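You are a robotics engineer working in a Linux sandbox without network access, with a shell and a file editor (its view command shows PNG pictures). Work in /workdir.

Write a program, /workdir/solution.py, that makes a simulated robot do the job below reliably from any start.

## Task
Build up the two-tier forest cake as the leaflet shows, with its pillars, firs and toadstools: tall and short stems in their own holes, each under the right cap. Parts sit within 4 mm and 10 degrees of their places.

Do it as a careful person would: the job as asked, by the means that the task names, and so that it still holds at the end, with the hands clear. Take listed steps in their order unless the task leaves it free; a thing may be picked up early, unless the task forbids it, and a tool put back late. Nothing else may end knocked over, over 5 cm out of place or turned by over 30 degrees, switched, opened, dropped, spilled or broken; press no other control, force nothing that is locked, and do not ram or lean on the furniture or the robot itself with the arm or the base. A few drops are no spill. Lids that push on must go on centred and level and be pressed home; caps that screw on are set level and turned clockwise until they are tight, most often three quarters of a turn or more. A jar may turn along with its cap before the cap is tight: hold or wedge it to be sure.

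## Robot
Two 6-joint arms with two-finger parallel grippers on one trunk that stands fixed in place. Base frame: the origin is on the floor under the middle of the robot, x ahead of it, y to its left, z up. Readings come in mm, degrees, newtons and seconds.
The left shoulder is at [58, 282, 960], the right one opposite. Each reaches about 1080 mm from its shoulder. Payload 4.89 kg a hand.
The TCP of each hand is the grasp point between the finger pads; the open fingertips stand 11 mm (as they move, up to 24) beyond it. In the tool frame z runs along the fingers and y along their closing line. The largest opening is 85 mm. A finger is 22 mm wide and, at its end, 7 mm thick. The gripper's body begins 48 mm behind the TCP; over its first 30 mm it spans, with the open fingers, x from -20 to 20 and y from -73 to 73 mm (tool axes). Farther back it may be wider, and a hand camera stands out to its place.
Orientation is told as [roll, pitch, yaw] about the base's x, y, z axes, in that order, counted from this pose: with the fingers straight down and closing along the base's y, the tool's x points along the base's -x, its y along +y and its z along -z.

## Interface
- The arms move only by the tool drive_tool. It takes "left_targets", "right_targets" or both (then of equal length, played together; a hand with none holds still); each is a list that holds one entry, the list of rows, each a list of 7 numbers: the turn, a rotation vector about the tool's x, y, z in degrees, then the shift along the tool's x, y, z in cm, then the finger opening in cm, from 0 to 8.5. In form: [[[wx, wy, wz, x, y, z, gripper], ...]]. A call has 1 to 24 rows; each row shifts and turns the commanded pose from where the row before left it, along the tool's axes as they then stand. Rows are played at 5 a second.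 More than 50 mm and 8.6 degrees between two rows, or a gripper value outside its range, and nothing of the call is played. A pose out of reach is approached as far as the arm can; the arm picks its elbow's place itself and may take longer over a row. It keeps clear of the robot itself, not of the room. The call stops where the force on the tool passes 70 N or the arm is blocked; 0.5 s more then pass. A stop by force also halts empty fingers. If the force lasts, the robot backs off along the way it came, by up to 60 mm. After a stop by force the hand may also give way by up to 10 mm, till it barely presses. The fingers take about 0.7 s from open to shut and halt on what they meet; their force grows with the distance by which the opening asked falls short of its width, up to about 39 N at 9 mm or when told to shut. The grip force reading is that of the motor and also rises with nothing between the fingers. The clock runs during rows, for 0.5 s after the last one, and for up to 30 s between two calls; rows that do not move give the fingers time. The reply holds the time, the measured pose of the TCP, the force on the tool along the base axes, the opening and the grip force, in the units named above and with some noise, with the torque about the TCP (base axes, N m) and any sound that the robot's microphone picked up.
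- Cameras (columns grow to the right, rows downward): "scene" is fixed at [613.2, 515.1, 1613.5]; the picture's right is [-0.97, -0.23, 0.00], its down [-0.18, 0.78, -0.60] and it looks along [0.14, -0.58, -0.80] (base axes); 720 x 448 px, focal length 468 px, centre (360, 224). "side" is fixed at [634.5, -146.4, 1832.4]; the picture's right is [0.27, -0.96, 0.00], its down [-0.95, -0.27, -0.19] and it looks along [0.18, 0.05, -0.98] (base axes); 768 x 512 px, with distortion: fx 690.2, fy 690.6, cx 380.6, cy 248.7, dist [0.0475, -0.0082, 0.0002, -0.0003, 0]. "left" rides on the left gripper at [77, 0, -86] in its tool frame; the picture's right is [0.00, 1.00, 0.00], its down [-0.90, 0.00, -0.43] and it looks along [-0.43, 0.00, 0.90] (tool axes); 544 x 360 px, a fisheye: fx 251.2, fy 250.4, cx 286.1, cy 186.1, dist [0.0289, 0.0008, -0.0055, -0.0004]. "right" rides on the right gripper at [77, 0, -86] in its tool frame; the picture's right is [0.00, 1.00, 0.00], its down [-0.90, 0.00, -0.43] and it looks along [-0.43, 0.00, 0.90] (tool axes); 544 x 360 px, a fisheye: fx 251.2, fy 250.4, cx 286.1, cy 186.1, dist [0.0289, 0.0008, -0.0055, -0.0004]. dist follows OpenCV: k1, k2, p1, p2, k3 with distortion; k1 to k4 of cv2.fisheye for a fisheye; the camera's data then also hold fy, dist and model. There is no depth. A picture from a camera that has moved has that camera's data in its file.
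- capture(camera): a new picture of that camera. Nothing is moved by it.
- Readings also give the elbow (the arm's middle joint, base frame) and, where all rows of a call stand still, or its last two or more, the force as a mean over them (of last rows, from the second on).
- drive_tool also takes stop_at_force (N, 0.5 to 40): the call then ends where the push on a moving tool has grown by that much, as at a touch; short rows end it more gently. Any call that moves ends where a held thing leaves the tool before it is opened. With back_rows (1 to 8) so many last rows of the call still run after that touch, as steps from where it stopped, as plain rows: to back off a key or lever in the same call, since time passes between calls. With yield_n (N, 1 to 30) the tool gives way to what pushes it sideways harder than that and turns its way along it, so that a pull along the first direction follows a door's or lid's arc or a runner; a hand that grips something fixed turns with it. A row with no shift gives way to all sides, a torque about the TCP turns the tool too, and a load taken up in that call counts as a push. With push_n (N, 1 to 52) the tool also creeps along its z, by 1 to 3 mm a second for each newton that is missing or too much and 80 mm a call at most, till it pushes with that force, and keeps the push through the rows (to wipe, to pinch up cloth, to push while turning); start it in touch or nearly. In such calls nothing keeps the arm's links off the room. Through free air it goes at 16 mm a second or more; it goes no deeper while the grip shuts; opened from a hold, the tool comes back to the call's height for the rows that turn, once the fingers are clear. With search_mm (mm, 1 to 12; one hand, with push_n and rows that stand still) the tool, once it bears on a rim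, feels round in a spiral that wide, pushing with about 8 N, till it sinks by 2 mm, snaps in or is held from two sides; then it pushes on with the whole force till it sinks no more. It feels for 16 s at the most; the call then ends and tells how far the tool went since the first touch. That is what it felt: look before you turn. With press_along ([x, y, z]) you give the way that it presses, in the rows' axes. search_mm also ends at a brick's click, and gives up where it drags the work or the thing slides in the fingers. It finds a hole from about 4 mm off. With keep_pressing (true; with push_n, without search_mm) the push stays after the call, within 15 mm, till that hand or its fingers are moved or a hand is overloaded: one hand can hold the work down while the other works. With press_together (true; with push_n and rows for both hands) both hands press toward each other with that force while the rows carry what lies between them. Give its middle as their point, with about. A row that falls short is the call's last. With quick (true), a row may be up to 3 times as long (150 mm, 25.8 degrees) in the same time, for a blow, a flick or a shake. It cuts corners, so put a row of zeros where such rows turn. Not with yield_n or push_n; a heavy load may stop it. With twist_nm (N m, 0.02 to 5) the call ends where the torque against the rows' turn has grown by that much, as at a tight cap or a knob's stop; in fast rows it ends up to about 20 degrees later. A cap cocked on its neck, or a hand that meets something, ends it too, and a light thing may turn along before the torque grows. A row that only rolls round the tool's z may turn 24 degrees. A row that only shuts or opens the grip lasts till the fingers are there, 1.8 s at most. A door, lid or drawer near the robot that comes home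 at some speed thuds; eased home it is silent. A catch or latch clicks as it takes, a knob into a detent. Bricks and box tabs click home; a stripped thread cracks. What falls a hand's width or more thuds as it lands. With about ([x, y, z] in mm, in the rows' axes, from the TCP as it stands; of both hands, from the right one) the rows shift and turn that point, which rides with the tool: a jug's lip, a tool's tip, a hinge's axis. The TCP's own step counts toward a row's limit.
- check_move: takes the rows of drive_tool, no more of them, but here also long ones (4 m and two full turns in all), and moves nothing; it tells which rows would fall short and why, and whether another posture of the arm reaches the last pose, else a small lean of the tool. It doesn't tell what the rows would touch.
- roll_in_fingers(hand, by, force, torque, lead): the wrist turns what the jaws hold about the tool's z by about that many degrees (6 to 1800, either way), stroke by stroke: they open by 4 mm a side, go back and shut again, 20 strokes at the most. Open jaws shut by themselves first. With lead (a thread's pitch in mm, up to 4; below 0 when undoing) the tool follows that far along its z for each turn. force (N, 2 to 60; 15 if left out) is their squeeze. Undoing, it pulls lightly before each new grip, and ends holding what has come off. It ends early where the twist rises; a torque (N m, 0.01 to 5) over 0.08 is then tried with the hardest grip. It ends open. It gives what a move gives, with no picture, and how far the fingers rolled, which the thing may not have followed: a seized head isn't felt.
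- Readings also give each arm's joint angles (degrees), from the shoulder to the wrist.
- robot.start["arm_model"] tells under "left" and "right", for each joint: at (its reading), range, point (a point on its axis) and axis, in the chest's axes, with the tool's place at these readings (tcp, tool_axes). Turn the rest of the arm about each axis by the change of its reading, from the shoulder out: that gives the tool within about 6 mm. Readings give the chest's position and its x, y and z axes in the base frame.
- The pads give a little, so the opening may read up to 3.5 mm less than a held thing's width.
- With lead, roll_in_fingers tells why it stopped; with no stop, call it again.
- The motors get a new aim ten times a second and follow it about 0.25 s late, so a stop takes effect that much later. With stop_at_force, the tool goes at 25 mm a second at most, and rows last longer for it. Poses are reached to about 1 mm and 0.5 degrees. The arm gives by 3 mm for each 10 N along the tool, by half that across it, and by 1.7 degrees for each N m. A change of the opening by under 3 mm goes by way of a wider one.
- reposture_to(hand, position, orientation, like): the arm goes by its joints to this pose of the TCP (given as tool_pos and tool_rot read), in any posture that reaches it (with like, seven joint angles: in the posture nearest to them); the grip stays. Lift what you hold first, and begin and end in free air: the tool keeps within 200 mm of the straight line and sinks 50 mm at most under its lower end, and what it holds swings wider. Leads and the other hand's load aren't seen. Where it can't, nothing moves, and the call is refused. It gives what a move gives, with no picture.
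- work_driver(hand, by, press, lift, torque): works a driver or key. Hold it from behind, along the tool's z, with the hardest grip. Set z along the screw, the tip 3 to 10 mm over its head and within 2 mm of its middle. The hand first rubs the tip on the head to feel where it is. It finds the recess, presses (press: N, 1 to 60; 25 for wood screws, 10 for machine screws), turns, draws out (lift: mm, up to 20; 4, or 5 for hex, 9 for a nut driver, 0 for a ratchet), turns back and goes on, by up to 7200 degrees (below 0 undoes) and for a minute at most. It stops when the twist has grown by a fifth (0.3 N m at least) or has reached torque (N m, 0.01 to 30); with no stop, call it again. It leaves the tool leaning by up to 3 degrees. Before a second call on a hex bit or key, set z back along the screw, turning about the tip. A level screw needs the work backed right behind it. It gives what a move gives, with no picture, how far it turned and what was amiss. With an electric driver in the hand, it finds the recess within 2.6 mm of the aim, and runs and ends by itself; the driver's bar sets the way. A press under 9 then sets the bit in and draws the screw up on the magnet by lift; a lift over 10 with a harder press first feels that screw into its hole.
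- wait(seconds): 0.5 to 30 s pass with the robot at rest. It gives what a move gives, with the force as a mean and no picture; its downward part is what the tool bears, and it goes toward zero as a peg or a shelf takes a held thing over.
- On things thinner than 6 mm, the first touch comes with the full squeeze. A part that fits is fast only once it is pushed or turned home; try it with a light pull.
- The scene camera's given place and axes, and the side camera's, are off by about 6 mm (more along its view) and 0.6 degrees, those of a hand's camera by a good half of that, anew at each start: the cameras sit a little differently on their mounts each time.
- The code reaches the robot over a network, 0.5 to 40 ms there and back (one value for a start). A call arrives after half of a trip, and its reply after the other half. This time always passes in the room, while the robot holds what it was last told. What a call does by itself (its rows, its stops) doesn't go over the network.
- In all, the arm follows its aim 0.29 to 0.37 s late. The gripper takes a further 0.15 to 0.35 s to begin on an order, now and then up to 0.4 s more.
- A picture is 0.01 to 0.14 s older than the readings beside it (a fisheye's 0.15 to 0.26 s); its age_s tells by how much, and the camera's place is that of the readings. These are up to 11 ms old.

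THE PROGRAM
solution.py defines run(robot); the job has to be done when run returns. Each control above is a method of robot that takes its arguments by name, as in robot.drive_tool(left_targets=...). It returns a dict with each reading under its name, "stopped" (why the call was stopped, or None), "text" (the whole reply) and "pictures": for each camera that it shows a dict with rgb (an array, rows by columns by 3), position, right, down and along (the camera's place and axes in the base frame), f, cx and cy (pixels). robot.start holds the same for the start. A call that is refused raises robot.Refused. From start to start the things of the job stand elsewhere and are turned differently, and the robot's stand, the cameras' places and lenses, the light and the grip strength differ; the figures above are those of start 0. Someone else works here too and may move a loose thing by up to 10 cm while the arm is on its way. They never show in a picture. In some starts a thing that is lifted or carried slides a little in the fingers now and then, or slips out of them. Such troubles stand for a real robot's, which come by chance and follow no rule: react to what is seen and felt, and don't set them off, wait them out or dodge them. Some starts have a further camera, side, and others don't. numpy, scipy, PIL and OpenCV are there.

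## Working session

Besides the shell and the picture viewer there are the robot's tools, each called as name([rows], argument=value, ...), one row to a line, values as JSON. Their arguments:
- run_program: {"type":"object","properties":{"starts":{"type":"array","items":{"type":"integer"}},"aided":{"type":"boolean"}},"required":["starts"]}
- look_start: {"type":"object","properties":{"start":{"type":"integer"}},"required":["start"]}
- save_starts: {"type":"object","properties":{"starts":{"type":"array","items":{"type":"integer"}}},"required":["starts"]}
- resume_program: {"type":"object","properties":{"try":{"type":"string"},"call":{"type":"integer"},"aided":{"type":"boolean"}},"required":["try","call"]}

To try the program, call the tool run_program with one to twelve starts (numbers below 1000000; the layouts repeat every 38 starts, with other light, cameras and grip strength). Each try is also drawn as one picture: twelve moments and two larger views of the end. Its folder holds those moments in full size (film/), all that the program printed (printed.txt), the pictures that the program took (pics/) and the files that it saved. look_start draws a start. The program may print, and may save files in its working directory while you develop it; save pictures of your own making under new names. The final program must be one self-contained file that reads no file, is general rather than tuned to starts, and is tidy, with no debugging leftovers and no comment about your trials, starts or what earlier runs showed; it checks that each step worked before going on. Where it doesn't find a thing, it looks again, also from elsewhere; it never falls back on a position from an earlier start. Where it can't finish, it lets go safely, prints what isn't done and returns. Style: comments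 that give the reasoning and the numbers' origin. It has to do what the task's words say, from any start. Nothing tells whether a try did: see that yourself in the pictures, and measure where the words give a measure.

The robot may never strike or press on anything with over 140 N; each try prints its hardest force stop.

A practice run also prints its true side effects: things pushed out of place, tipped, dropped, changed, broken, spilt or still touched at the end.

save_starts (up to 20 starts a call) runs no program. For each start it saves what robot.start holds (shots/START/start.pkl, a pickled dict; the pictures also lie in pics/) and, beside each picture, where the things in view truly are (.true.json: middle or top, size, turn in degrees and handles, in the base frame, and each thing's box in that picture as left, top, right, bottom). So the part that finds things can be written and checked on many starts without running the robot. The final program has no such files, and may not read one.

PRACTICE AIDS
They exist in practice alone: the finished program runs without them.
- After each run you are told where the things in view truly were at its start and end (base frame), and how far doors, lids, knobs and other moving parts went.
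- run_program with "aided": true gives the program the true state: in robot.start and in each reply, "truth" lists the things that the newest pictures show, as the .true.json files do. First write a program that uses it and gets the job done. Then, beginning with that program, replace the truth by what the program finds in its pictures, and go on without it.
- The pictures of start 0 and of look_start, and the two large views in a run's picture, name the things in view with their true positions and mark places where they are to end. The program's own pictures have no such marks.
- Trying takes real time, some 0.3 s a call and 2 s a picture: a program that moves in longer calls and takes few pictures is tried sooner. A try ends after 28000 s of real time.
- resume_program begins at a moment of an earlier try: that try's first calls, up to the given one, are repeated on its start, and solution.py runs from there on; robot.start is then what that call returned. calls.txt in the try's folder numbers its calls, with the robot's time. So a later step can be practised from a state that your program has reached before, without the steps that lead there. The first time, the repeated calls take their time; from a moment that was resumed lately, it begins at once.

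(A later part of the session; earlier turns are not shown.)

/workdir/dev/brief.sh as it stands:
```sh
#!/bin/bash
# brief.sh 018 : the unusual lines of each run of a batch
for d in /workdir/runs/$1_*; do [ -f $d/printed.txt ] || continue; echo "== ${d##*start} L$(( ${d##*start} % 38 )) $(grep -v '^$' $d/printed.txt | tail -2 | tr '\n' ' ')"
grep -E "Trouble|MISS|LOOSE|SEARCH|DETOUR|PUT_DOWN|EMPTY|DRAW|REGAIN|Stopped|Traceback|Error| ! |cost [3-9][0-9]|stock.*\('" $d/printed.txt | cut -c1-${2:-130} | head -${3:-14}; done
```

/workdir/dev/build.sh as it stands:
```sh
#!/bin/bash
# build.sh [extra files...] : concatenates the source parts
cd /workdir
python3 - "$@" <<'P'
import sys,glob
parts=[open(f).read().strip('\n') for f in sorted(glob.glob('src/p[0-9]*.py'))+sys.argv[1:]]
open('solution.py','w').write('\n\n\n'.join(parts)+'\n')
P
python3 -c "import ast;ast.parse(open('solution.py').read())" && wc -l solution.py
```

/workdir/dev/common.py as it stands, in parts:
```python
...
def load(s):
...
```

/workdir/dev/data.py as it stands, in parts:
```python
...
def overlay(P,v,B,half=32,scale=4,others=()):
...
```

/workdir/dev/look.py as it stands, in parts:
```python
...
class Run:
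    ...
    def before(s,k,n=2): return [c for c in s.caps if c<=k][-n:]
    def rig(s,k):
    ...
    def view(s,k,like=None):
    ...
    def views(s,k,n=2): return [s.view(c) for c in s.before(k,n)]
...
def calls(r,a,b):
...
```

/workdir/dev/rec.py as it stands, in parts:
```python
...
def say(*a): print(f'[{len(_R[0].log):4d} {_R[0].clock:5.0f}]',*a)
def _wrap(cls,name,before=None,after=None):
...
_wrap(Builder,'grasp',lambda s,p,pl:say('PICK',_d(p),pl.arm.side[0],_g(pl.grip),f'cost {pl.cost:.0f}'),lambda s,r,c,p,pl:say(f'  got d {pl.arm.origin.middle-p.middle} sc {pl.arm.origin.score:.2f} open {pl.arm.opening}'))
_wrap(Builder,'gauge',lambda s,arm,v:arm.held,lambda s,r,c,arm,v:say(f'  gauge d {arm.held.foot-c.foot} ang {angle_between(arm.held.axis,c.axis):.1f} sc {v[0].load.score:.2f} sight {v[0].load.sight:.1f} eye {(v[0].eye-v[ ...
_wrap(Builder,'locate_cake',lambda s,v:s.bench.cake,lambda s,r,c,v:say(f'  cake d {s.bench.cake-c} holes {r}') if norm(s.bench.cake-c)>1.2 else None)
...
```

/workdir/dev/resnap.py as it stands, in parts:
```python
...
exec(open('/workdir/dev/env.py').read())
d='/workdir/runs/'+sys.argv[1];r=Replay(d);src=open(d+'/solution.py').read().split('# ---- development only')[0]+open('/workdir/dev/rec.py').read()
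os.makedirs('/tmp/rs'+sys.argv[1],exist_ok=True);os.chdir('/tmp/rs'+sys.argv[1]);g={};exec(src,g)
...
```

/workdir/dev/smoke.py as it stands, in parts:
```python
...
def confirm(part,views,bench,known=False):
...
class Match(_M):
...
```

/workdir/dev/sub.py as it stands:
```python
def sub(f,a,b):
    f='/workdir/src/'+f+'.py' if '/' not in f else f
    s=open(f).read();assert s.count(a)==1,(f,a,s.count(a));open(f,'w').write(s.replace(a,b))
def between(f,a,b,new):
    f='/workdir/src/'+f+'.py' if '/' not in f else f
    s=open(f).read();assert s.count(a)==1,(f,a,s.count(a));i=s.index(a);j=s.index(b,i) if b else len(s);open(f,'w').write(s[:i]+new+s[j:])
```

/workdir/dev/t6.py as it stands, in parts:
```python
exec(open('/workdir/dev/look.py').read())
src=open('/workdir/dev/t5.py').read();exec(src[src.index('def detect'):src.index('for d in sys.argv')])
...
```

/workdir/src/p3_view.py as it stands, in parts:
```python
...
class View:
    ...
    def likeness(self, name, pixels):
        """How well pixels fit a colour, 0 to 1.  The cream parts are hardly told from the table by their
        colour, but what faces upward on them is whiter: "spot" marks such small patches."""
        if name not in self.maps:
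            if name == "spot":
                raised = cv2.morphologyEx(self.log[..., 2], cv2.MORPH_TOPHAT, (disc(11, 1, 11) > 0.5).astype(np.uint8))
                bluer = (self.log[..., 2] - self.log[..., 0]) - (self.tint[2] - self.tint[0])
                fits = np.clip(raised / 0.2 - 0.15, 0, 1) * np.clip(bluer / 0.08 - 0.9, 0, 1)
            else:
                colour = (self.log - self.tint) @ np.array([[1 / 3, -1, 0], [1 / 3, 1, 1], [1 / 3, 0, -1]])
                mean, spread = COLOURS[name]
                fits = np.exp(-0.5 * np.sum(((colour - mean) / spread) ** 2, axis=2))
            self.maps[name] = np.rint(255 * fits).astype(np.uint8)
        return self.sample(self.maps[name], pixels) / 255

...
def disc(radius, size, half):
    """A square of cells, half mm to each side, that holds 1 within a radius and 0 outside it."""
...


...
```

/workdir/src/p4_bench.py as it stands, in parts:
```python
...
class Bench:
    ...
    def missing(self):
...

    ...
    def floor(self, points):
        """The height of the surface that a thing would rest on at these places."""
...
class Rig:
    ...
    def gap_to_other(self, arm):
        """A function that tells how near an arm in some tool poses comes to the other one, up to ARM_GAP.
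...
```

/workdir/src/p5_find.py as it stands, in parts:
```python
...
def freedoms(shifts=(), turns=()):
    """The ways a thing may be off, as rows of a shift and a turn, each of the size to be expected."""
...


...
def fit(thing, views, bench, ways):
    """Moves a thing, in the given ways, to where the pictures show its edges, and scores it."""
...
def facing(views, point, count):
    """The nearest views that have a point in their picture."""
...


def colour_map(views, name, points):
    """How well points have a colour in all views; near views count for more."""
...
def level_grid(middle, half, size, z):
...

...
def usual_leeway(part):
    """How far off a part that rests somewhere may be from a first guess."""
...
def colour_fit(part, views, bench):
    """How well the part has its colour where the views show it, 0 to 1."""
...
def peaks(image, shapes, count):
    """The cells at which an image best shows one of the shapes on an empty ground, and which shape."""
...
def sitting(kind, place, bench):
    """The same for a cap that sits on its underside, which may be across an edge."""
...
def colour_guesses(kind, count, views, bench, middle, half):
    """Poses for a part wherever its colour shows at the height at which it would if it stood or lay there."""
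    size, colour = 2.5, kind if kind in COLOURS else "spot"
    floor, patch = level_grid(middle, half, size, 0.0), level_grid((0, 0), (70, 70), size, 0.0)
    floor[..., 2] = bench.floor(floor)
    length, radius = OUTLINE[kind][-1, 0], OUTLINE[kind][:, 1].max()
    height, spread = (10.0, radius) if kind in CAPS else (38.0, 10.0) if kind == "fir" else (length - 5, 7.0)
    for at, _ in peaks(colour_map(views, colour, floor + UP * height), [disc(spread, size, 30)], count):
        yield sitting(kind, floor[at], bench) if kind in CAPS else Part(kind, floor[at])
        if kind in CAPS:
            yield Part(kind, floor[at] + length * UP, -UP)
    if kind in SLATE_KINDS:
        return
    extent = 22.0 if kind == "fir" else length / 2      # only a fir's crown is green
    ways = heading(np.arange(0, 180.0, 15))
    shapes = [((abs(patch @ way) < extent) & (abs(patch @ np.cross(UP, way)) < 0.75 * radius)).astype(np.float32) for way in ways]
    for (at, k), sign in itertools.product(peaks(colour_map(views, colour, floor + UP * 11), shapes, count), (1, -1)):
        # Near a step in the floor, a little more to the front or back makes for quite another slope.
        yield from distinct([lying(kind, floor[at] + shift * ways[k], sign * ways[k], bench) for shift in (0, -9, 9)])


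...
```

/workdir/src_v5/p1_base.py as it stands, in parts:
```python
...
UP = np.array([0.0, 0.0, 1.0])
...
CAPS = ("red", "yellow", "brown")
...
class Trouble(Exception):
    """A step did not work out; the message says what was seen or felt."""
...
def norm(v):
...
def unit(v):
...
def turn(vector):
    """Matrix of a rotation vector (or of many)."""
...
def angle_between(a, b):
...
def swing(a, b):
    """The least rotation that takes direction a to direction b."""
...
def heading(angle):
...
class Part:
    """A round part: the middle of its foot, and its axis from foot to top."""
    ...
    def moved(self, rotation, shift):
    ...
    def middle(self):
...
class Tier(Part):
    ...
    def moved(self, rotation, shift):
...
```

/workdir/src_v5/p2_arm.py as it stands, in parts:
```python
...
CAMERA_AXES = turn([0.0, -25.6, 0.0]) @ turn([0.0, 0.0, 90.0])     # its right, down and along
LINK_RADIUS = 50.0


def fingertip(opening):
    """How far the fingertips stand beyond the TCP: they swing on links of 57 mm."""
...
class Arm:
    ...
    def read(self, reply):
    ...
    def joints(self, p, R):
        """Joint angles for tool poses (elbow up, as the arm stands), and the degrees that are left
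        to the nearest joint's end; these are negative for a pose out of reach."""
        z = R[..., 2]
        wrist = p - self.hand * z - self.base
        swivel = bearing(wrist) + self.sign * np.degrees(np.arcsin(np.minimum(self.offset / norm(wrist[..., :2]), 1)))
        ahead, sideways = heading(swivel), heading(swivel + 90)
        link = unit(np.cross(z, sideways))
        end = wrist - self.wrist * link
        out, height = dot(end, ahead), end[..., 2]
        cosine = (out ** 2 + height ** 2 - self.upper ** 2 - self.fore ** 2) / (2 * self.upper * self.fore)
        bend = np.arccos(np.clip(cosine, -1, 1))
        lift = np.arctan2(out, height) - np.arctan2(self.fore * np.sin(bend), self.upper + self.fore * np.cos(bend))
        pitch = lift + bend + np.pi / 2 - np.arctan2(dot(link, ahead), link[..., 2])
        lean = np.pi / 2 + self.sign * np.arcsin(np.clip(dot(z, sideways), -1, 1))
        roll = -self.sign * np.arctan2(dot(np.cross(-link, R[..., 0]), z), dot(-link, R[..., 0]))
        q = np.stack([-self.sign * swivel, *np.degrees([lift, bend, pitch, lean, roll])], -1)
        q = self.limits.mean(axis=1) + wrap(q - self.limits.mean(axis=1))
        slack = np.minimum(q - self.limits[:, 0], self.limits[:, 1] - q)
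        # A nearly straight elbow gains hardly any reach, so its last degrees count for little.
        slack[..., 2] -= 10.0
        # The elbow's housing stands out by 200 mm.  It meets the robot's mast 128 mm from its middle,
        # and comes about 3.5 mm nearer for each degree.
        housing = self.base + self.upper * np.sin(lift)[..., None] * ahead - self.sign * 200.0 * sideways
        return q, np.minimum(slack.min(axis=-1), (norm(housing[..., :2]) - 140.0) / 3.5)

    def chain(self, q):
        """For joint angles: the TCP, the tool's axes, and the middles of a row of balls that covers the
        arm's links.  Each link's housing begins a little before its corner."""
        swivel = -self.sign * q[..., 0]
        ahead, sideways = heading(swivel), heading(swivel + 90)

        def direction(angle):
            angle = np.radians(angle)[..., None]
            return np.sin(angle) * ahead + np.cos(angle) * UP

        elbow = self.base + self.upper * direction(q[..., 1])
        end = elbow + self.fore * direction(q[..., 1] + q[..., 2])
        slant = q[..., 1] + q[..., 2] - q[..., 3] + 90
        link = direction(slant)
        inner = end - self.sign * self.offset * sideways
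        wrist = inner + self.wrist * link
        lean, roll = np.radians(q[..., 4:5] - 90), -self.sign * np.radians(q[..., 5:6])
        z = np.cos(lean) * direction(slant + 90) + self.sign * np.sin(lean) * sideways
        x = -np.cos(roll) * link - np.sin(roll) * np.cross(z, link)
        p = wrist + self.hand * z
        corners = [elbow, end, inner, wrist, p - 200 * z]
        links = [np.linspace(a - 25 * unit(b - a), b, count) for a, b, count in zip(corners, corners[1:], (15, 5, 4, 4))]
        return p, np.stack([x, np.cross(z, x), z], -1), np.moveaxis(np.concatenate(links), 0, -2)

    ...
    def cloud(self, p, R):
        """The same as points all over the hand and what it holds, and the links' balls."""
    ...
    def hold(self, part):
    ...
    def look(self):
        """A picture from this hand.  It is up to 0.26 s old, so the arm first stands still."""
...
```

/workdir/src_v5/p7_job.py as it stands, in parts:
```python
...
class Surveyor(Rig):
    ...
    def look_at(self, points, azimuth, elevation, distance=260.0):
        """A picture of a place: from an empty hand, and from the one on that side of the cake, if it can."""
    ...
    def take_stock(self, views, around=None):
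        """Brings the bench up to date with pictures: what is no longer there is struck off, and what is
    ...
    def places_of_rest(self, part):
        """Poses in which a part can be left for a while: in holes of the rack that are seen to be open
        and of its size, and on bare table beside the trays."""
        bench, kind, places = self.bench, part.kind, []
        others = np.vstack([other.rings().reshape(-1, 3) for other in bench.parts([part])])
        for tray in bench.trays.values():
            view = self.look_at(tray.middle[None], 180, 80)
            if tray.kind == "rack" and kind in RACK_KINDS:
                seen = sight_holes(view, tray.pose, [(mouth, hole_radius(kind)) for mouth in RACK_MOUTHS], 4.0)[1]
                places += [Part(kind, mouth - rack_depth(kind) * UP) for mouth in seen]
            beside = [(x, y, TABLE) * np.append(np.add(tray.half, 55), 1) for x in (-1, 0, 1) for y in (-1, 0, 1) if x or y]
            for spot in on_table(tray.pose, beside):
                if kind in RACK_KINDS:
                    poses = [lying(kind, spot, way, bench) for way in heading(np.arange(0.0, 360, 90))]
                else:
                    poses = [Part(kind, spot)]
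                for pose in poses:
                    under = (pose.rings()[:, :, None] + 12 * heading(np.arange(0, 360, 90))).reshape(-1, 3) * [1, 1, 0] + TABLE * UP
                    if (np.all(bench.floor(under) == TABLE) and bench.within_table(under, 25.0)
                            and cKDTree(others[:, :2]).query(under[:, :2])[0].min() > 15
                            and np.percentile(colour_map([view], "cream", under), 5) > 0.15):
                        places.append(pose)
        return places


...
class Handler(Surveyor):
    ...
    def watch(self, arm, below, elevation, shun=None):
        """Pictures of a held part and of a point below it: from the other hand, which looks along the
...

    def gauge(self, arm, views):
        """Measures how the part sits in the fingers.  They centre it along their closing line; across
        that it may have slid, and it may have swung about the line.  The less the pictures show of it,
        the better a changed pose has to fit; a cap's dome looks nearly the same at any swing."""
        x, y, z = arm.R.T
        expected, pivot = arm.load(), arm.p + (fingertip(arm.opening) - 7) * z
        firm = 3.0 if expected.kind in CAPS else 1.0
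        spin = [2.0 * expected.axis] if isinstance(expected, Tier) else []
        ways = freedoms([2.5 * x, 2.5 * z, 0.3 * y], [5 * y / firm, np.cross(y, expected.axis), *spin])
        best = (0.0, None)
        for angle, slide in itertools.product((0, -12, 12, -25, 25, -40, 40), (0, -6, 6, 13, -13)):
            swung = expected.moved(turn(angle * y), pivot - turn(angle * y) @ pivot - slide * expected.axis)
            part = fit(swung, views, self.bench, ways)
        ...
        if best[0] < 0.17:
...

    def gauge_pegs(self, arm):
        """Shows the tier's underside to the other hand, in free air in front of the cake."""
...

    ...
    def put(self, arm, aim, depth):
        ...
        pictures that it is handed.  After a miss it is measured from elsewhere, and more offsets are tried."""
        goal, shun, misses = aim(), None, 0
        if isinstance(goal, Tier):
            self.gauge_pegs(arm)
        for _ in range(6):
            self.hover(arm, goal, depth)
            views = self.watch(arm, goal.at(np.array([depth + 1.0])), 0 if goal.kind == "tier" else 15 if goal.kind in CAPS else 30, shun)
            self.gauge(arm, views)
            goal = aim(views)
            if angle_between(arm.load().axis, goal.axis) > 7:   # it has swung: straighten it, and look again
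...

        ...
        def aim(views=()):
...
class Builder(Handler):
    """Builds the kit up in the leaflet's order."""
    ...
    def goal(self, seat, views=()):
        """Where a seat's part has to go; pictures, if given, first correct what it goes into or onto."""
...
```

```bash
cd /workdir && cat > dev/t4.py <<'E'
exec(open('/workdir/dev/look.py').read())
np.set_printoptions(precision=1,suppress=True,linewidth=200)
r=Run('019_start213')
calls(r,1055,1075)
ims=[]
for k in (371,1003,1019,1054):
    b=r.rig(r.caps[r.caps.index(r.before(k,1)[0])+1]);vs=r.views(k,2);a0=[a for a in r.rig(k).arms if a.held][0];a=b.arms[a0.side=='right']
    print(k,[v.k for v in vs],a.held is not None)
    old=a0.load();new=a.held.moved(a0.R,a0.p) if a.held else old
    ims+=[overlay(new,v,b.bench,50,3,[old]) for v in vs]
cv2.imwrite('v/a.png',np.vstack([np.hstack(ims[:4]),np.hstack(ims[4:])])[...,::-1])
E
python3 dev/t4.py 2>&1 | cut -c1-330
```

```text
1055 l 24 g37 1656.1 [549.4, 510.1, 1036.5] [4.5, -0.9, 8.6] [0.0, 0.4, -0.4] 37.2
1056 l 2 g37 1657.2 [481.7, 520.4, 1046.6] [0.1, -0.2, -0.1] [0.5, 0.6, 0.0] 37.2
1057 l 24 g37 1662.8 [760.2, -133.9, 971.6] [14.3, 24.3, -114.8] [-0.3, -0.3, -1.0] 37.2
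1058 l 1 g37 1663.7 [760.3, -133.5, 970.9] [14.3, 24.2, -114.8] [0.2, 0.0, -0.5] 37.2
1059 capture left
1060 r 2 g0 1664.9 [932.7, -185.0, 839.1] [-0.2, 41.8, -82.3] [-0.2, -0.3, 0.3] 17.4
1061 l 24 g37 1670.7 [479.9, 516.4, 1048.2] [0.1, -0.2, -0.3] [1.0, 0.6, 0.5] 37.2
1062 l 16 g37 1674.8 [819.6, 146.2, 919.7] [15.5, 17.0, -85.2] [1.1, 0.1, 0.0] 37.2
1063 l 1 g37 1675.7 [819.8, 146.5, 919.6] [15.4, 17.0, -85.1] [-1.0, 0.2, -1.1] 37.2
1064 capture left
1065 l 16 g37 1680.0 [479.8, 521.0, 1049.1] [0.0, 0.0, -0.2] [-0.9, -0.7, -0.1] 37.2
1066 l 24 g37 1685.5 [766.1, -107.8, 935.4] [12.6, 22.8, -163.2] [0.5, -0.4, -0.2] 37.2
1067 l 8 g37 1687.6 [683.2, -288.9, 895.3] [4.2, 30.6, 161.7] [0.0, -0.2, 0.4] 37.2 left hand out of reach, approached as far as the arm can: row 7 (row 7: the arm would meet the other arm; short by 28.0 mm and 5.0
1068 l 24 g37 1693.2 [619.0, 441.0, 1018.7] [7.0, -2.0, -43.9] [0.1, 0.5, -0.2] 37.2
1069 l 6 g37 1695.0 [479.5, 518.2, 1051.2] [0.2, -0.6, 0.2] [0.2, 0.5, -0.8] 37.2
1070 r 2 g0 1696.2 [931.8, -184.1, 911.7] [-0.1, 41.8, -82.3] [-0.8, -0.2, 1.1] 16.9
1071 r 17 g0 1700.5 [794.7, 141.3, 851.6] [0.6, 49.8, -75.1] [0.2, 0.3, 0.2] 16.9
1072 r 1 g0 stop_at_force=4.0 1702.2 [794.2, 139.0, 831.6] [0.5, 49.8, -75.1] [0.4, -0.1, 0.8] 16.9 stopped in row 1 (right hand): the force on the tool changed by as much as was asked; the commanded pose now lies on the row's lin
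1073 r 4 g25 1704.1 [793.8, 139.1, 832.1] [0.6, 49.8, -75.1] [-0.6, -1.0, 0.3] 25.1
1074 r 3 g25 1705.4 [792.9, 138.5, 869.3] [0.6, 49.8, -75.1] [0.6, 0.0, 0.0] 25.1
1075 r 1 g25 1706.4 [793.9, 137.6, 901.7] [0.5, 49.8, -75.1] [-0.2, 1.0, 0.6] 25.1
371 [369, 371] True
1003 [1001, 1003] True
1019 [1017, 1019] True
1054 [1052, 1054] True
```

View /workdir/v/a.png

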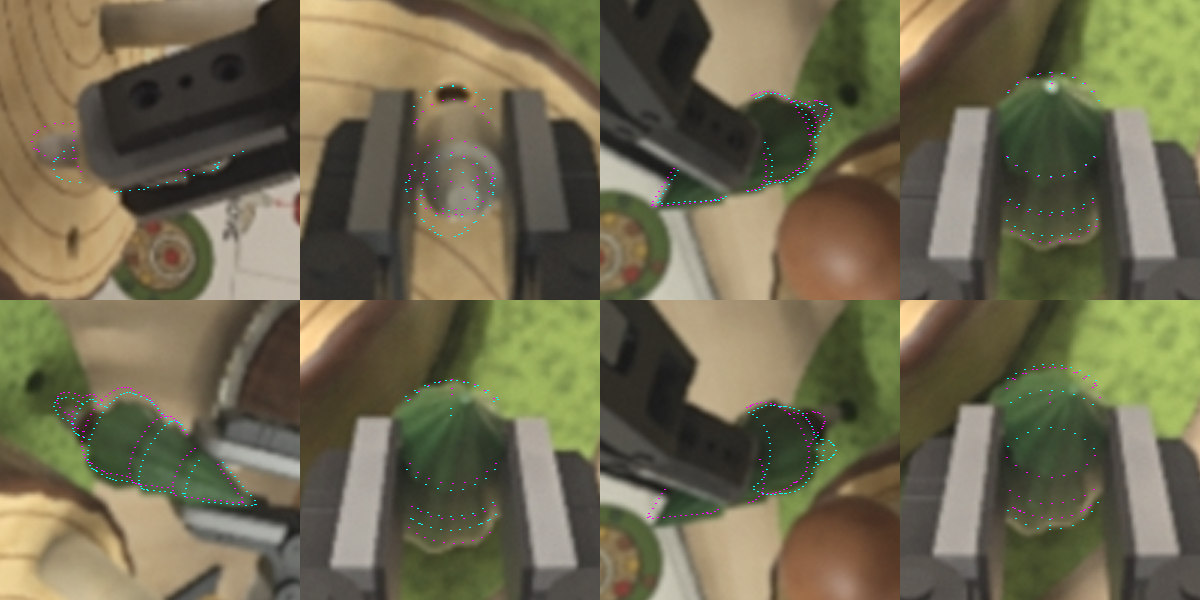

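```bash
cd /workdir && cat > dev/t4.py <<'E'
exec(open('/workdir/dev/look.py').read())
np.set_printoptions(precision=2,suppress=True,linewidth=200)
rows=[]
for d,k0,k1 in (('018_start168',64,112),('019_start195',64,112),('019_start213',64,156)):
    r=Run(d);b0=r.rig([c for c in r.caps if c>k0][0]);b1=r.rig([c for c in r.caps if c>k1][0]);B=b0.bench
    new=[p for p in b1.bench.loose if min(norm(p.foot-q.foot) for q in B.loose)>5][0]
    vs=[r.view(k,b0) for k in r.caps[2:20]];f=facing(vs,new.middle,6)
    print(d,new.kind,new.foot,new.score,'colour',colour_fit(new,f,B),'fit',fit(Part(new.kind,new.foot),f,B,usual_leeway(new)).score,'confirm',confirm(new,vs,B))
    print(' per view',[(int(norm(v.eye-new.middle)),round(float(Match(new,[v],B).score),2),round(float(colour_fit(new,[v],B)),2)) for v in f])
    for mid,half in ((B.trays['rack'].pose,(220,220)),(B.cake,(280,520))):
        g=list(colour_guesses('short',7,vs,B,mid,half));print('  guesses',len(g),[(int(norm(p.foot-new.foot)),int(p.lean)) for p in g if norm(p.middle-new.middle)<25])
    G=level_grid(new.foot,(10,10),2.5,740+37.);print('  spot',colour_map(vs,'spot',G).max(), [round(float(colour_map([v],'spot',G).max()),2) for v in f])
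    rows.append(np.hstack([overlay(new,v,B,33,3) for v in f]))
cv2.imwrite('v/a.png',np.vstack(rows)[...,::-1])
E
python3 dev/t4.py 2>&1 | cut -c1-330
```

```text
018_start168 short [718.85 357.53 740.  ] 0.36781309256666717 colour 0.8447817836812146 fit 0.3475531357583599 confirm <__main__.Part object at 0x7f34579b0750>
 per view [(273, 0.33, 0.6), (283, 0.26, 0.76), (350, 0.32, 0.75), (352, 0.36, 0.77), (361, 0.35, 0.78), (563, 0.19, 0.7)]
  guesses 23 []
  guesses 21 []
  spot 0.25207028 [0.81, 0.37, 0.5, 0.41, 0.56, 0.1]
019_start195 short [704.18 185.72 740.01] 0.3465343358752401 colour 0.8098039215686276 fit 0.3587539523967529 confirm <__main__.Part object at 0x7f34551c4750>
 per view [(264, 0.41, 0.74), (286, 0.29, 0.69), (337, 0.32, 0.74), (346, 0.26, 0.55), (351, 0.37, 0.6), (369, 0.29, 0.77)]
  guesses 24 []
  guesses 21 []
  spot 0.5435825 [0.81, 0.8, 0.72, 0.7, 0.5, 0.31]
019_start213 short [760.23 355.6  740.  ] 0.40058467174463835 colour 0.8182163187855788 fit 0.3326148210356757 confirm <__main__.Part object at 0x7f34551c4bd0>
 per view [(273, 0.27, 0.72), (283, 0.22, 0.53), (341, 0.31, 0.75), (357, 0.32, 0.76), (373, 0.28, 0.75), (574, 0.2, 0.72)]
  guesses 23 []
  guesses 21 []
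  spot 0.2944571 [0.62, 0.8, 0.51, 0.15, 0.41, 0.31]
```

View /workdir/v/a.png

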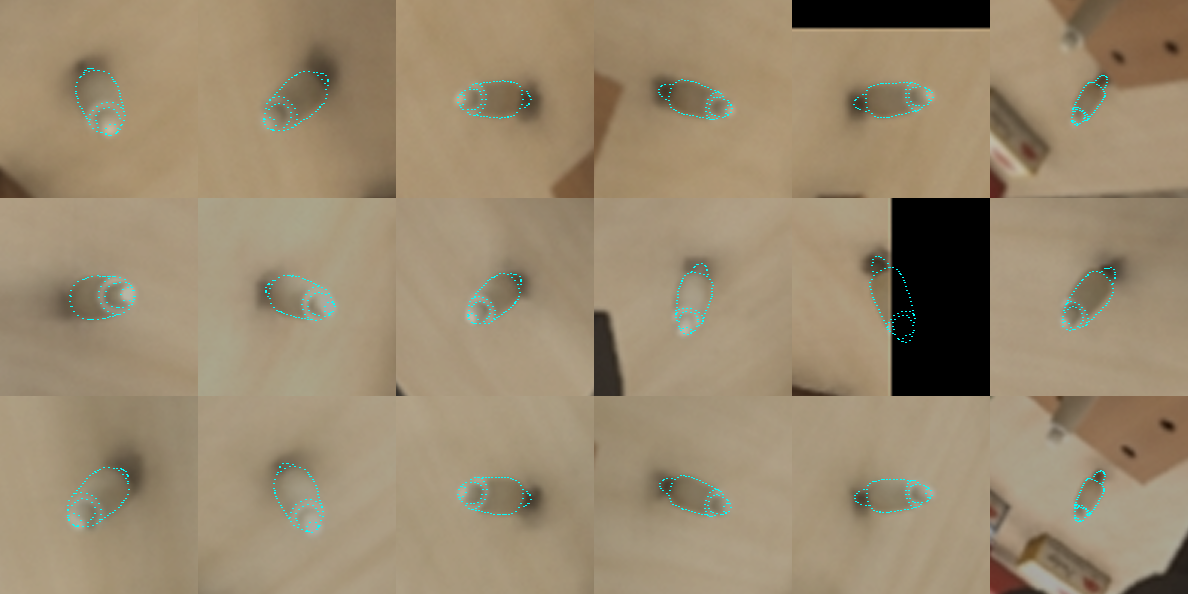

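```bash
cd /workdir && cat > dev/t4.py <<'E'
exec(open('/workdir/dev/look.py').read())
np.set_printoptions(precision=2,suppress=True,linewidth=200)
import os
res=collections.defaultdict(list)
for d in sorted(glob.glob('runs/01[89]*/log.pk')+glob.glob('runs/015*/log.pk')):
    r=Run(d.split('/')[1])
    if len(r.caps)<60: continue
    k0=[k for k in r.caps if r.log[k-1][2].get('state',{}).get('loose')][0];b0=r.rig(k0);B=b0.bench
    k1=[k for k in r.caps if len(r.log[k-1][2].get('state',{}).get('loose',[]))==20][0]
    T=[p for p in r.rig(k1).bench.loose if p.kind in('short','tall') and p.lean<10 and p.foot[2]<750]
    if not T: continue
    vs=[r.view(k,b0) for k in [c for c in r.caps if c<k0][-18:]]
    for v in vs:
        g=v.log.mean(axis=2);bh=cv2.morphologyEx(g,cv2.MORPH_BLACKHAT,(disc(11,1,11)>.5).astype(np.uint8));v.maps['shade']=np.rint(255*np.clip(bh/.3,0,1)).astype(np.uint8)
    F=level_grid(B.cake,(280,520),2.5,0.);F[...,2]=B.floor(F)
    M={h:colour_map(vs,'spot',F+UP*(42-h)) for h in (5,2)};S=colour_map(vs,'shade',F);C=colour_map(vs,'cream',F+20*UP)
    for name,im,sp in (('old',M[5],7),('h5 r4',M[5],4),('h2 r4',M[2],4),('h2 r3',M[2],3),('h2 r4*cream',M[2]*C,4),('h2*shade*cream',np.sqrt(M[2]*cv2.dilate(S,np.ones((3,3))))*C,4)):
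        shape=disc(sp,2.5,30);ground=cv2.dilate(shape,disc(3,1,3).round().astype(np.uint8))-shape
        m=cv2.filter2D(im.astype(np.float32),-1,shape/shape.sum()-.8*ground/ground.sum())
        f=np.argwhere((m==cv2.dilate(m,np.ones((9,9),np.uint8)))&(m>.01));f=f[np.argsort(-m[tuple(f.T)])]
        for p in T:
            near=np.flatnonzero(norm((F[tuple(f.T)]-p.foot)[:,:2])<6)
            res[name].append((near[0],m[tuple(f[near[0]])]) if len(near) else (999,0))
for n,v in res.items():
    v=np.array(v);print(n,len(v),'ranks',np.sort(v[:,0])[::-1][:14].astype(int),'values',np.sort(v[:,1])[:8])
E
time python3 dev/t4.py 2>&1 | cut -c1-330
```

```text
old 48 ranks [47 44 39 36 25 25 20 14 13 13 13 12 11 10] values [0.12 0.14 0.14 0.14 0.17 0.18 0.18 0.2 ]
h5 r4 48 ranks [67 57 54 49 49 47 29 27 25 22 20 17 16 15] values [0.14 0.14 0.14 0.15 0.16 0.16 0.18 0.19]
h2 r4 48 ranks [49 40  9  8  8  7  7  4  4  4  3  3  3  3] values [0.15 0.17 0.25 0.27 0.27 0.27 0.27 0.28]
h2 r3 48 ranks [45 44 10  8  7  4  4  3  3  2  2  2  2  2] values [0.15 0.17 0.27 0.28 0.28 0.28 0.29 0.29]
h2 r4*cream 48 ranks [24 23 17  6  4  4  3  3  3  3  3  3  3  3] values [0.14 0.14 0.16 0.22 0.22 0.22 0.23 0.23]
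h2*shade*cream 48 ranks [7 5 3 2 2 2 1 1 1 1 1 1 1 1] values [0.16 0.16 0.17 0.22 0.25 0.25 0.26 0.26]
real	0m28.868s
user	0m28.277s
sys	0m0.348s
```

```bash
cd /workdir && cat > dev/t4.py <<'E'
exec(open('/workdir/dev/look.py').read())
np.set_printoptions(precision=2,suppress=True,linewidth=200)
import os
res=collections.defaultdict(list)
def ranks(im,shapes,F,p):
    m=np.max([cv2.filter2D(im.astype(np.float32),-1,s/s.sum()-.8*g/g.sum()) for s in shapes for g in [cv2.dilate(s,disc(3,1,3).round().astype(np.uint8))-s]],axis=0)
    f=np.argwhere((m==cv2.dilate(m,np.ones((9,9),np.uint8)))&(m>.01));f=f[np.argsort(-m[tuple(f.T)])]
    near=np.flatnonzero(norm((F[tuple(f.T)]-p.middle)[:,:2])<(6 if p.lean<45 else 14))
    return (near[0],m[tuple(f[near[0]])]) if len(near) else (999,0)
for d in sorted(glob.glob('runs/01[0-9]*/log.pk')):
    r=Run(d.split('/')[1])
    if len(r.caps)<60: continue
    try:
        k0=[k for k in r.caps if r.log[k-1][2].get('state',{}).get('loose')][0];b0=r.rig(k0);B=b0.bench
        k1=[k for k in r.caps if len(r.log[k-1][2].get('state',{}).get('loose',[]))==20][0]
    except Exception: continue
    L=r.rig(k1).bench.loose
    vs=[r.view(k,b0) for k in [c for c in r.caps if c<k0][-18:]]
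    F=level_grid(B.cake,(280,520),2.5,0.);F[...,2]=B.floor(F)
    p=[p for p in L if p.kind=='tier'][0]
    for h,sp in ((5,7),(2,4),(2,7),(5,4),(8,7)):
        res[f'tier h{h} r{sp}'].append(ranks(colour_map(vs,'spot',F+UP*(102-h)),[disc(sp,2.5,30)],F,p))
    patch=level_grid((0,0),(70,70),2.5,0.);ways=heading(np.arange(0,180.,15))
    for p in L:
        if p.lean>45 and p.kind in ('short','tall'):
            shapes=[((abs(patch@w)<p.length/2)&(abs(patch@np.cross(UP,w))<.75*p.outline[:,1].max())).astype(np.float32) for w in ways]
            res['lying'].append(ranks(colour_map(vs,'spot',F+UP*11),shapes,F,p))
for n,v in res.items():
    v=np.array(v);print(n,len(v),'ranks',np.sort(v[:,0])[::-1][:14].astype(int),'values',np.sort(v[:,1])[:8])
E
time python3 dev/t4.py 2>&1 | cut -c1-330
```

```text
Traceback (most recent call last):
  File "/workdir/dev/t4.py", line 18, in <module>
    vs=[r.view(k,b0) for k in [c for c in r.caps if c<k0][-18:]]
        ~~~~~~^^^^^^
  File "<string>", line 18, in view
KeyError: 9
real	0m0.455s
user	0m0.564s
sys	0m0.063s
```

```bash
cd /workdir && sed -i 's/if len(r.caps)<60: continue/if len(r.caps)<60 or len(r.files)<60: continue/' dev/t4.py && time python3 dev/t4.py 2>&1 | cut -c1-330; df -h /workdir | tail -1
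```

```text
tier h5 r7 41 ranks [0 0 0 0 0 0 0 0 0 0 0 0 0 0] values [0.4  0.43 0.43 0.44 0.44 0.44 0.46 0.46]
tier h2 r4 41 ranks [7 2 2 2 2 2 2 1 1 1 1 1 1 0] values [0.34 0.4  0.42 0.45 0.45 0.46 0.47 0.47]
tier h2 r7 41 ranks [2 2 1 1 1 1 1 1 1 0 0 0 0 0] values [0.32 0.37 0.37 0.39 0.4  0.4  0.41 0.41]
tier h5 r4 41 ranks [999 999   6   4   3   3   2   1   1   1   1   1   1   1] values [0.   0.   0.38 0.38 0.39 0.39 0.39 0.4 ]
tier h8 r7 41 ranks [0 0 0 0 0 0 0 0 0 0 0 0 0 0] values [0.47 0.48 0.48 0.49 0.5  0.5  0.51 0.51]
lying 23 ranks [1 1 1 1 1 0 0 0 0 0 0 0 0 0] values [0.56 0.56 0.56 0.56 0.57 0.57 0.58 0.59]
/dev/vda        252G  4.1G   78G   5% /
real	0m37.930s
user	0m37.569s
sys	0m0.280s
```

```bash
cd /workdir && cat > dev/t4.py <<'E'
exec(open('/workdir/dev/look.py').read())
np.set_printoptions(precision=0,suppress=True,linewidth=200)
for d in sorted(glob.glob('runs/0*/log.pk')):
    try: r=Run(d.split('/')[1])
    except Exception: continue
    for k,(n,kw,q) in enumerate(r.log,1):
        if 'meet the other' in q.get('text',''):
            try: b=Builder(r)
            except Exception: continue
            [a.read(q) for a in b.arms]
            (pl,bl),(pr,br)=[a.cloud(a.p,a.R) for a in b.arms]
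            D=norm(bl[:,None]-br);i,j=np.unravel_index(D.argmin(),D.shape)
            print(d,k,'balls',i,j,round(D.min()),'Lhand-Rballs',round(norm(pl[:,None]-br).min()),'Rhand-Lballs',round(norm(pr[:,None]-bl).min()),'hands',round(norm(pl[:,None]-pr).min()),'elbows',q['left_elbow'],q['right_elbow'],bl[i],br[j])
E
time python3 dev/t4.py 2>&1 | cut -c1-330
```

```text
runs/011_start0/log.pk 566 balls 24 5 92 Lhand-Rballs 68 Rhand-Lballs 209 hands 59 elbows [315.2, 118.3, 1112.8] [408.9, -362.0, 1195.5] [ 504. -326. 1082.] [ 531. -347. 1168.]
runs/014_start39/log.pk 678 balls 20 13 104 Lhand-Rballs 122 Rhand-Lballs 57 hands 59 elbows [354.5, 216.3, 1192.3] [301.3, -221.1, 1246.7] [ 560.  -70. 1024.] [482. -93. 959.]
runs/014_start39/log.pk 679 balls 20 13 104 Lhand-Rballs 122 Rhand-Lballs 57 hands 59 elbows [354.5, 216.3, 1192.3] [301.3, -221.1, 1246.7] [ 560.  -70. 1024.] [482. -93. 959.]
runs/019_start213/log.pk 1067 balls 27 5 212 Lhand-Rballs 115 Rhand-Lballs 309 hands 157 elbows [324.5, 168.4, 1183.9] [462.9, -439.8, 1099.4] [ 591. -243. 1067.] [ 583. -455. 1078.]
real	0m3.284s
user	0m3.048s
sys	0m0.266s
```

```bash
cd /workdir && cat > dev/e.py <<'E'
exec(open('/workdir/dev/sub.py').read())
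sub('p2_arm','''        corners = [elbow, end, inner, wrist, p - 200 * z]
        links = [np.linspace(a - 25 * unit(b - a), b, count) for a, b, count in zip(corners, corners[1:], (15, 5, 4, 4))]''',
'''        corners = [elbow - self.sign * (HOUSING - 70) * sideways, elbow, end, inner, wrist, p - 200 * z]
        links = [np.linspace(a - 25 * unit(b - a), b, count) for a, b, count in zip(corners, corners[1:], (4, 15, 5, 4, 4))]''')
sub('p2_arm','''LINK_RADIUS = 50.0
''','''LINK_RADIUS = 50.0
HOUSING = 200.0     # how far the elbow's housing stands out toward the robot's middle
''')
sub('p2_arm','''        # The elbow's housing stands out by 200 mm.  It meets the robot's mast 128 mm from its middle,
        # and comes about 3.5 mm nearer for each degree.
''','''        # The elbow's housing meets the robot's mast 128 mm from its middle, and comes about 3.5 mm
        # nearer for each degree.
''')
sub('p2_arm','self.sign * 200.0 * sideways','self.sign * HOUSING * sideways')
between('p3_view','''        """How well pixels fit a colour, 0 to 1.''','''            else:
                colour''','''        """How well pixels fit a colour, 0 to 1.  The cream parts are hardly told from the table by their
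        colour, but what faces upward on them is whiter: "spot" marks such small patches, and "shadow"
        small dark ones."""
        if name not in self.maps:
            window = (disc(11, 1, 11) > 0.5).astype(np.uint8)
            if name == "spot":
                raised = cv2.morphologyEx(self.log[..., 2], cv2.MORPH_TOPHAT, window)
                bluer = (self.log[..., 2] - self.log[..., 0]) - (self.tint[2] - self.tint[0])
                fits = np.clip(raised / 0.2 - 0.15, 0, 1) * np.clip(bluer / 0.08 - 0.9, 0, 1)
            elif name == "shadow":
                fits = np.clip(cv2.morphologyEx(self.log.mean(axis=2), cv2.MORPH_BLACKHAT, window) / 0.3, 0, 1)
''')
between('p5_find','''    height, spread = (10.0, radius) if kind in CAPS''','''        yield sitting(kind, floor[at], bench) if''','''    height, spread = (10.0, radius) if kind in CAPS else {"fir": (38.0, 10.0), "tier": (96.0, 7.0)}.get(kind, (length - 2, 4.0))
    image = colour_map(views, colour, floor + UP * height)
    if kind in ("short", "tall"):   # much glints like a stem's pin, but little of that has a cream flank and a shadow below
        shadow = cv2.dilate(colour_map(views, "shadow", floor), np.ones((3, 3), np.uint8))
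        image = np.sqrt(image * shadow) * colour_map(views, "cream", floor + UP * length / 2)
    for at, _ in peaks(image, [disc(spread, size, 30)], count):
''')
sub('p7_job','''            view = self.look_at(tray.middle[None], 180, 80)
''','''            try:
                view = self.look_at(tray.middle[None], 180, 80)
            except Trouble:     # the other tray may do
                continue
''')
between('p7_job','''    def gauge(self, arm, views):''','''    def gauge_pegs''','''    def seat_in_fingers(self, arm, views):
        """The held part as the pictures show it, or None.  The fingers centre it along their closing line;
        across that it may have slid, and it may have swung about the line.  The less the pictures show of
        it, the better a changed pose has to fit; a cap's dome looks nearly the same at any swing."""
        x, y, z = arm.R.T
        expected, pivot = arm.load(), arm.p + (fingertip(arm.opening) - 7) * z
        firm = 3.0 if expected.kind in CAPS else 1.0
        spin = [2.0 * expected.axis] if isinstance(expected, Tier) else []
        ways = freedoms([2.5 * x, 2.5 * z, 0.3 * y], [5 * y / firm, np.cross(y, expected.axis), *spin])
        best = (0.17, None)
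        for angle, slide in itertools.product((0, -12, 12, -25, 25, -40, 40), (0, -6, 6, 13, -13)):
            swung = expected.moved(turn(angle * y), pivot - turn(angle * y) @ pivot - slide * expected.axis)
            part = fit(swung, views, self.bench, ways)
            change = 0.0015 * firm * angle_between(part.axis, expected.axis) + 0.004 * norm(part.middle - expected.middle)
            best = max(best, (part.score - change / max(part.sight, 0.3) ** 2, part), key=lambda pair: pair[0])
        return best[1]

    def gauge(self, arm, views, look_again=None):
        """Measures how the part sits in the fingers.  Their own edges can pass for the part's, so a marked
        change is believed only with a further picture from elsewhere."""
        part, expected = self.seat_in_fingers(arm, views), arm.load()
        if look_again and (not part or angle_between(part.axis, expected.axis) > 6 or norm((part.foot - expected.foot)[:2]) > 5):
            views += look_again(unit(views[0].eye - expected.foot))[:-1]
            part = self.seat_in_fingers(arm, views)
        if not part:
            raise Trouble(f"the {expected.kind} cannot be made out in the fingers")
        arm.hold(part)
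        for view in views:
            view.load = part

''')
sub('p7_job','''            views = self.watch(arm, goal.at(np.array([depth + 1.0])), 0 if goal.kind == "tier" else 15 if goal.kind in CAPS else 30, shun)
            self.gauge(arm, views)
''','''            watch = functools.partial(self.watch, arm, goal.at(np.array([depth + 1.0])), elevation)
            views = watch(shun)
            self.gauge(arm, views, watch)
''')
sub('p7_job','''        goal, shun, misses = aim(), None, 0
''','''        goal, shun, misses = aim(), None, 0
        elevation = 0 if goal.kind == "tier" else 15 if goal.kind in CAPS else 30       # low enough to see under it
''')
sub('/workdir/dev/rec.py',"_wrap(Builder,'gauge',lambda s,arm,v:arm.held,lambda s,r,c,arm,v:say(f'  gauge d","_wrap(Builder,'gauge',lambda s,arm,v,*a:arm.held,lambda s,r,c,arm,v,*a:say('  gauge'+' TWICE'*(len(v)>2)+f' d")
E
python3 dev/e.py && sed -i 's/"Trouble|MISS/"TWICE|Trouble|MISS/' dev/brief.sh && dev/build.sh dev/rec.py && cat > dev/t4.py <<'E'
exec(open('/workdir/dev/look.py').read())
np.set_printoptions(precision=1,suppress=True,linewidth=200)
for d in ('018_start168','019_start195','019_start213','019_start204','019_start211','019_start238'):
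    r=Run(d);b=r.rig(r.caps[21]);vs=[r.view(k,b) for k in r.caps[2:20]]
    old=b.bench.loose;b.bench.loose=[];b.bench.trays={};b.take_stock(vs)
    print(d,len(old),len(b.bench.loose),b.bench.missing(),max(min(norm(p.foot-q.foot) for q in b.bench.loose) for p in old))
r=Run('019_start213');b=Builder(r);[a.read(r.log[1066][2]) for a in b.arms];a=b.arms[0];print('gap',b.gap_to_other(a)(a.p[None],a.R[None]))
E
python3 dev/t4.py; python3 dev/smoke.py 019_start213 019_start195
```

```text
2134 solution.py
018_start168 19 20 Counter() 0.47773872895986685
019_start195 19 20 Counter() 0.08710499504221329
019_start213 19 20 Counter() 0.14217128877426663
019_start204 20 20 Counter() 0.017556104159236068
019_start211 20 20 Counter() 0.36679625718902
019_start238 20 20 Counter() 0.1338438136265594
gap [12.2]
fir r 40@58(6,5) 26 | VACANT 11
VACANT 11
fir r -10@58(-4,7) 33 | 019_start213 554 2950 140
short l 0@26(-8,4) 26 | fir r 40@58(6,5) 30 | 019_start195 501 2636 130
```

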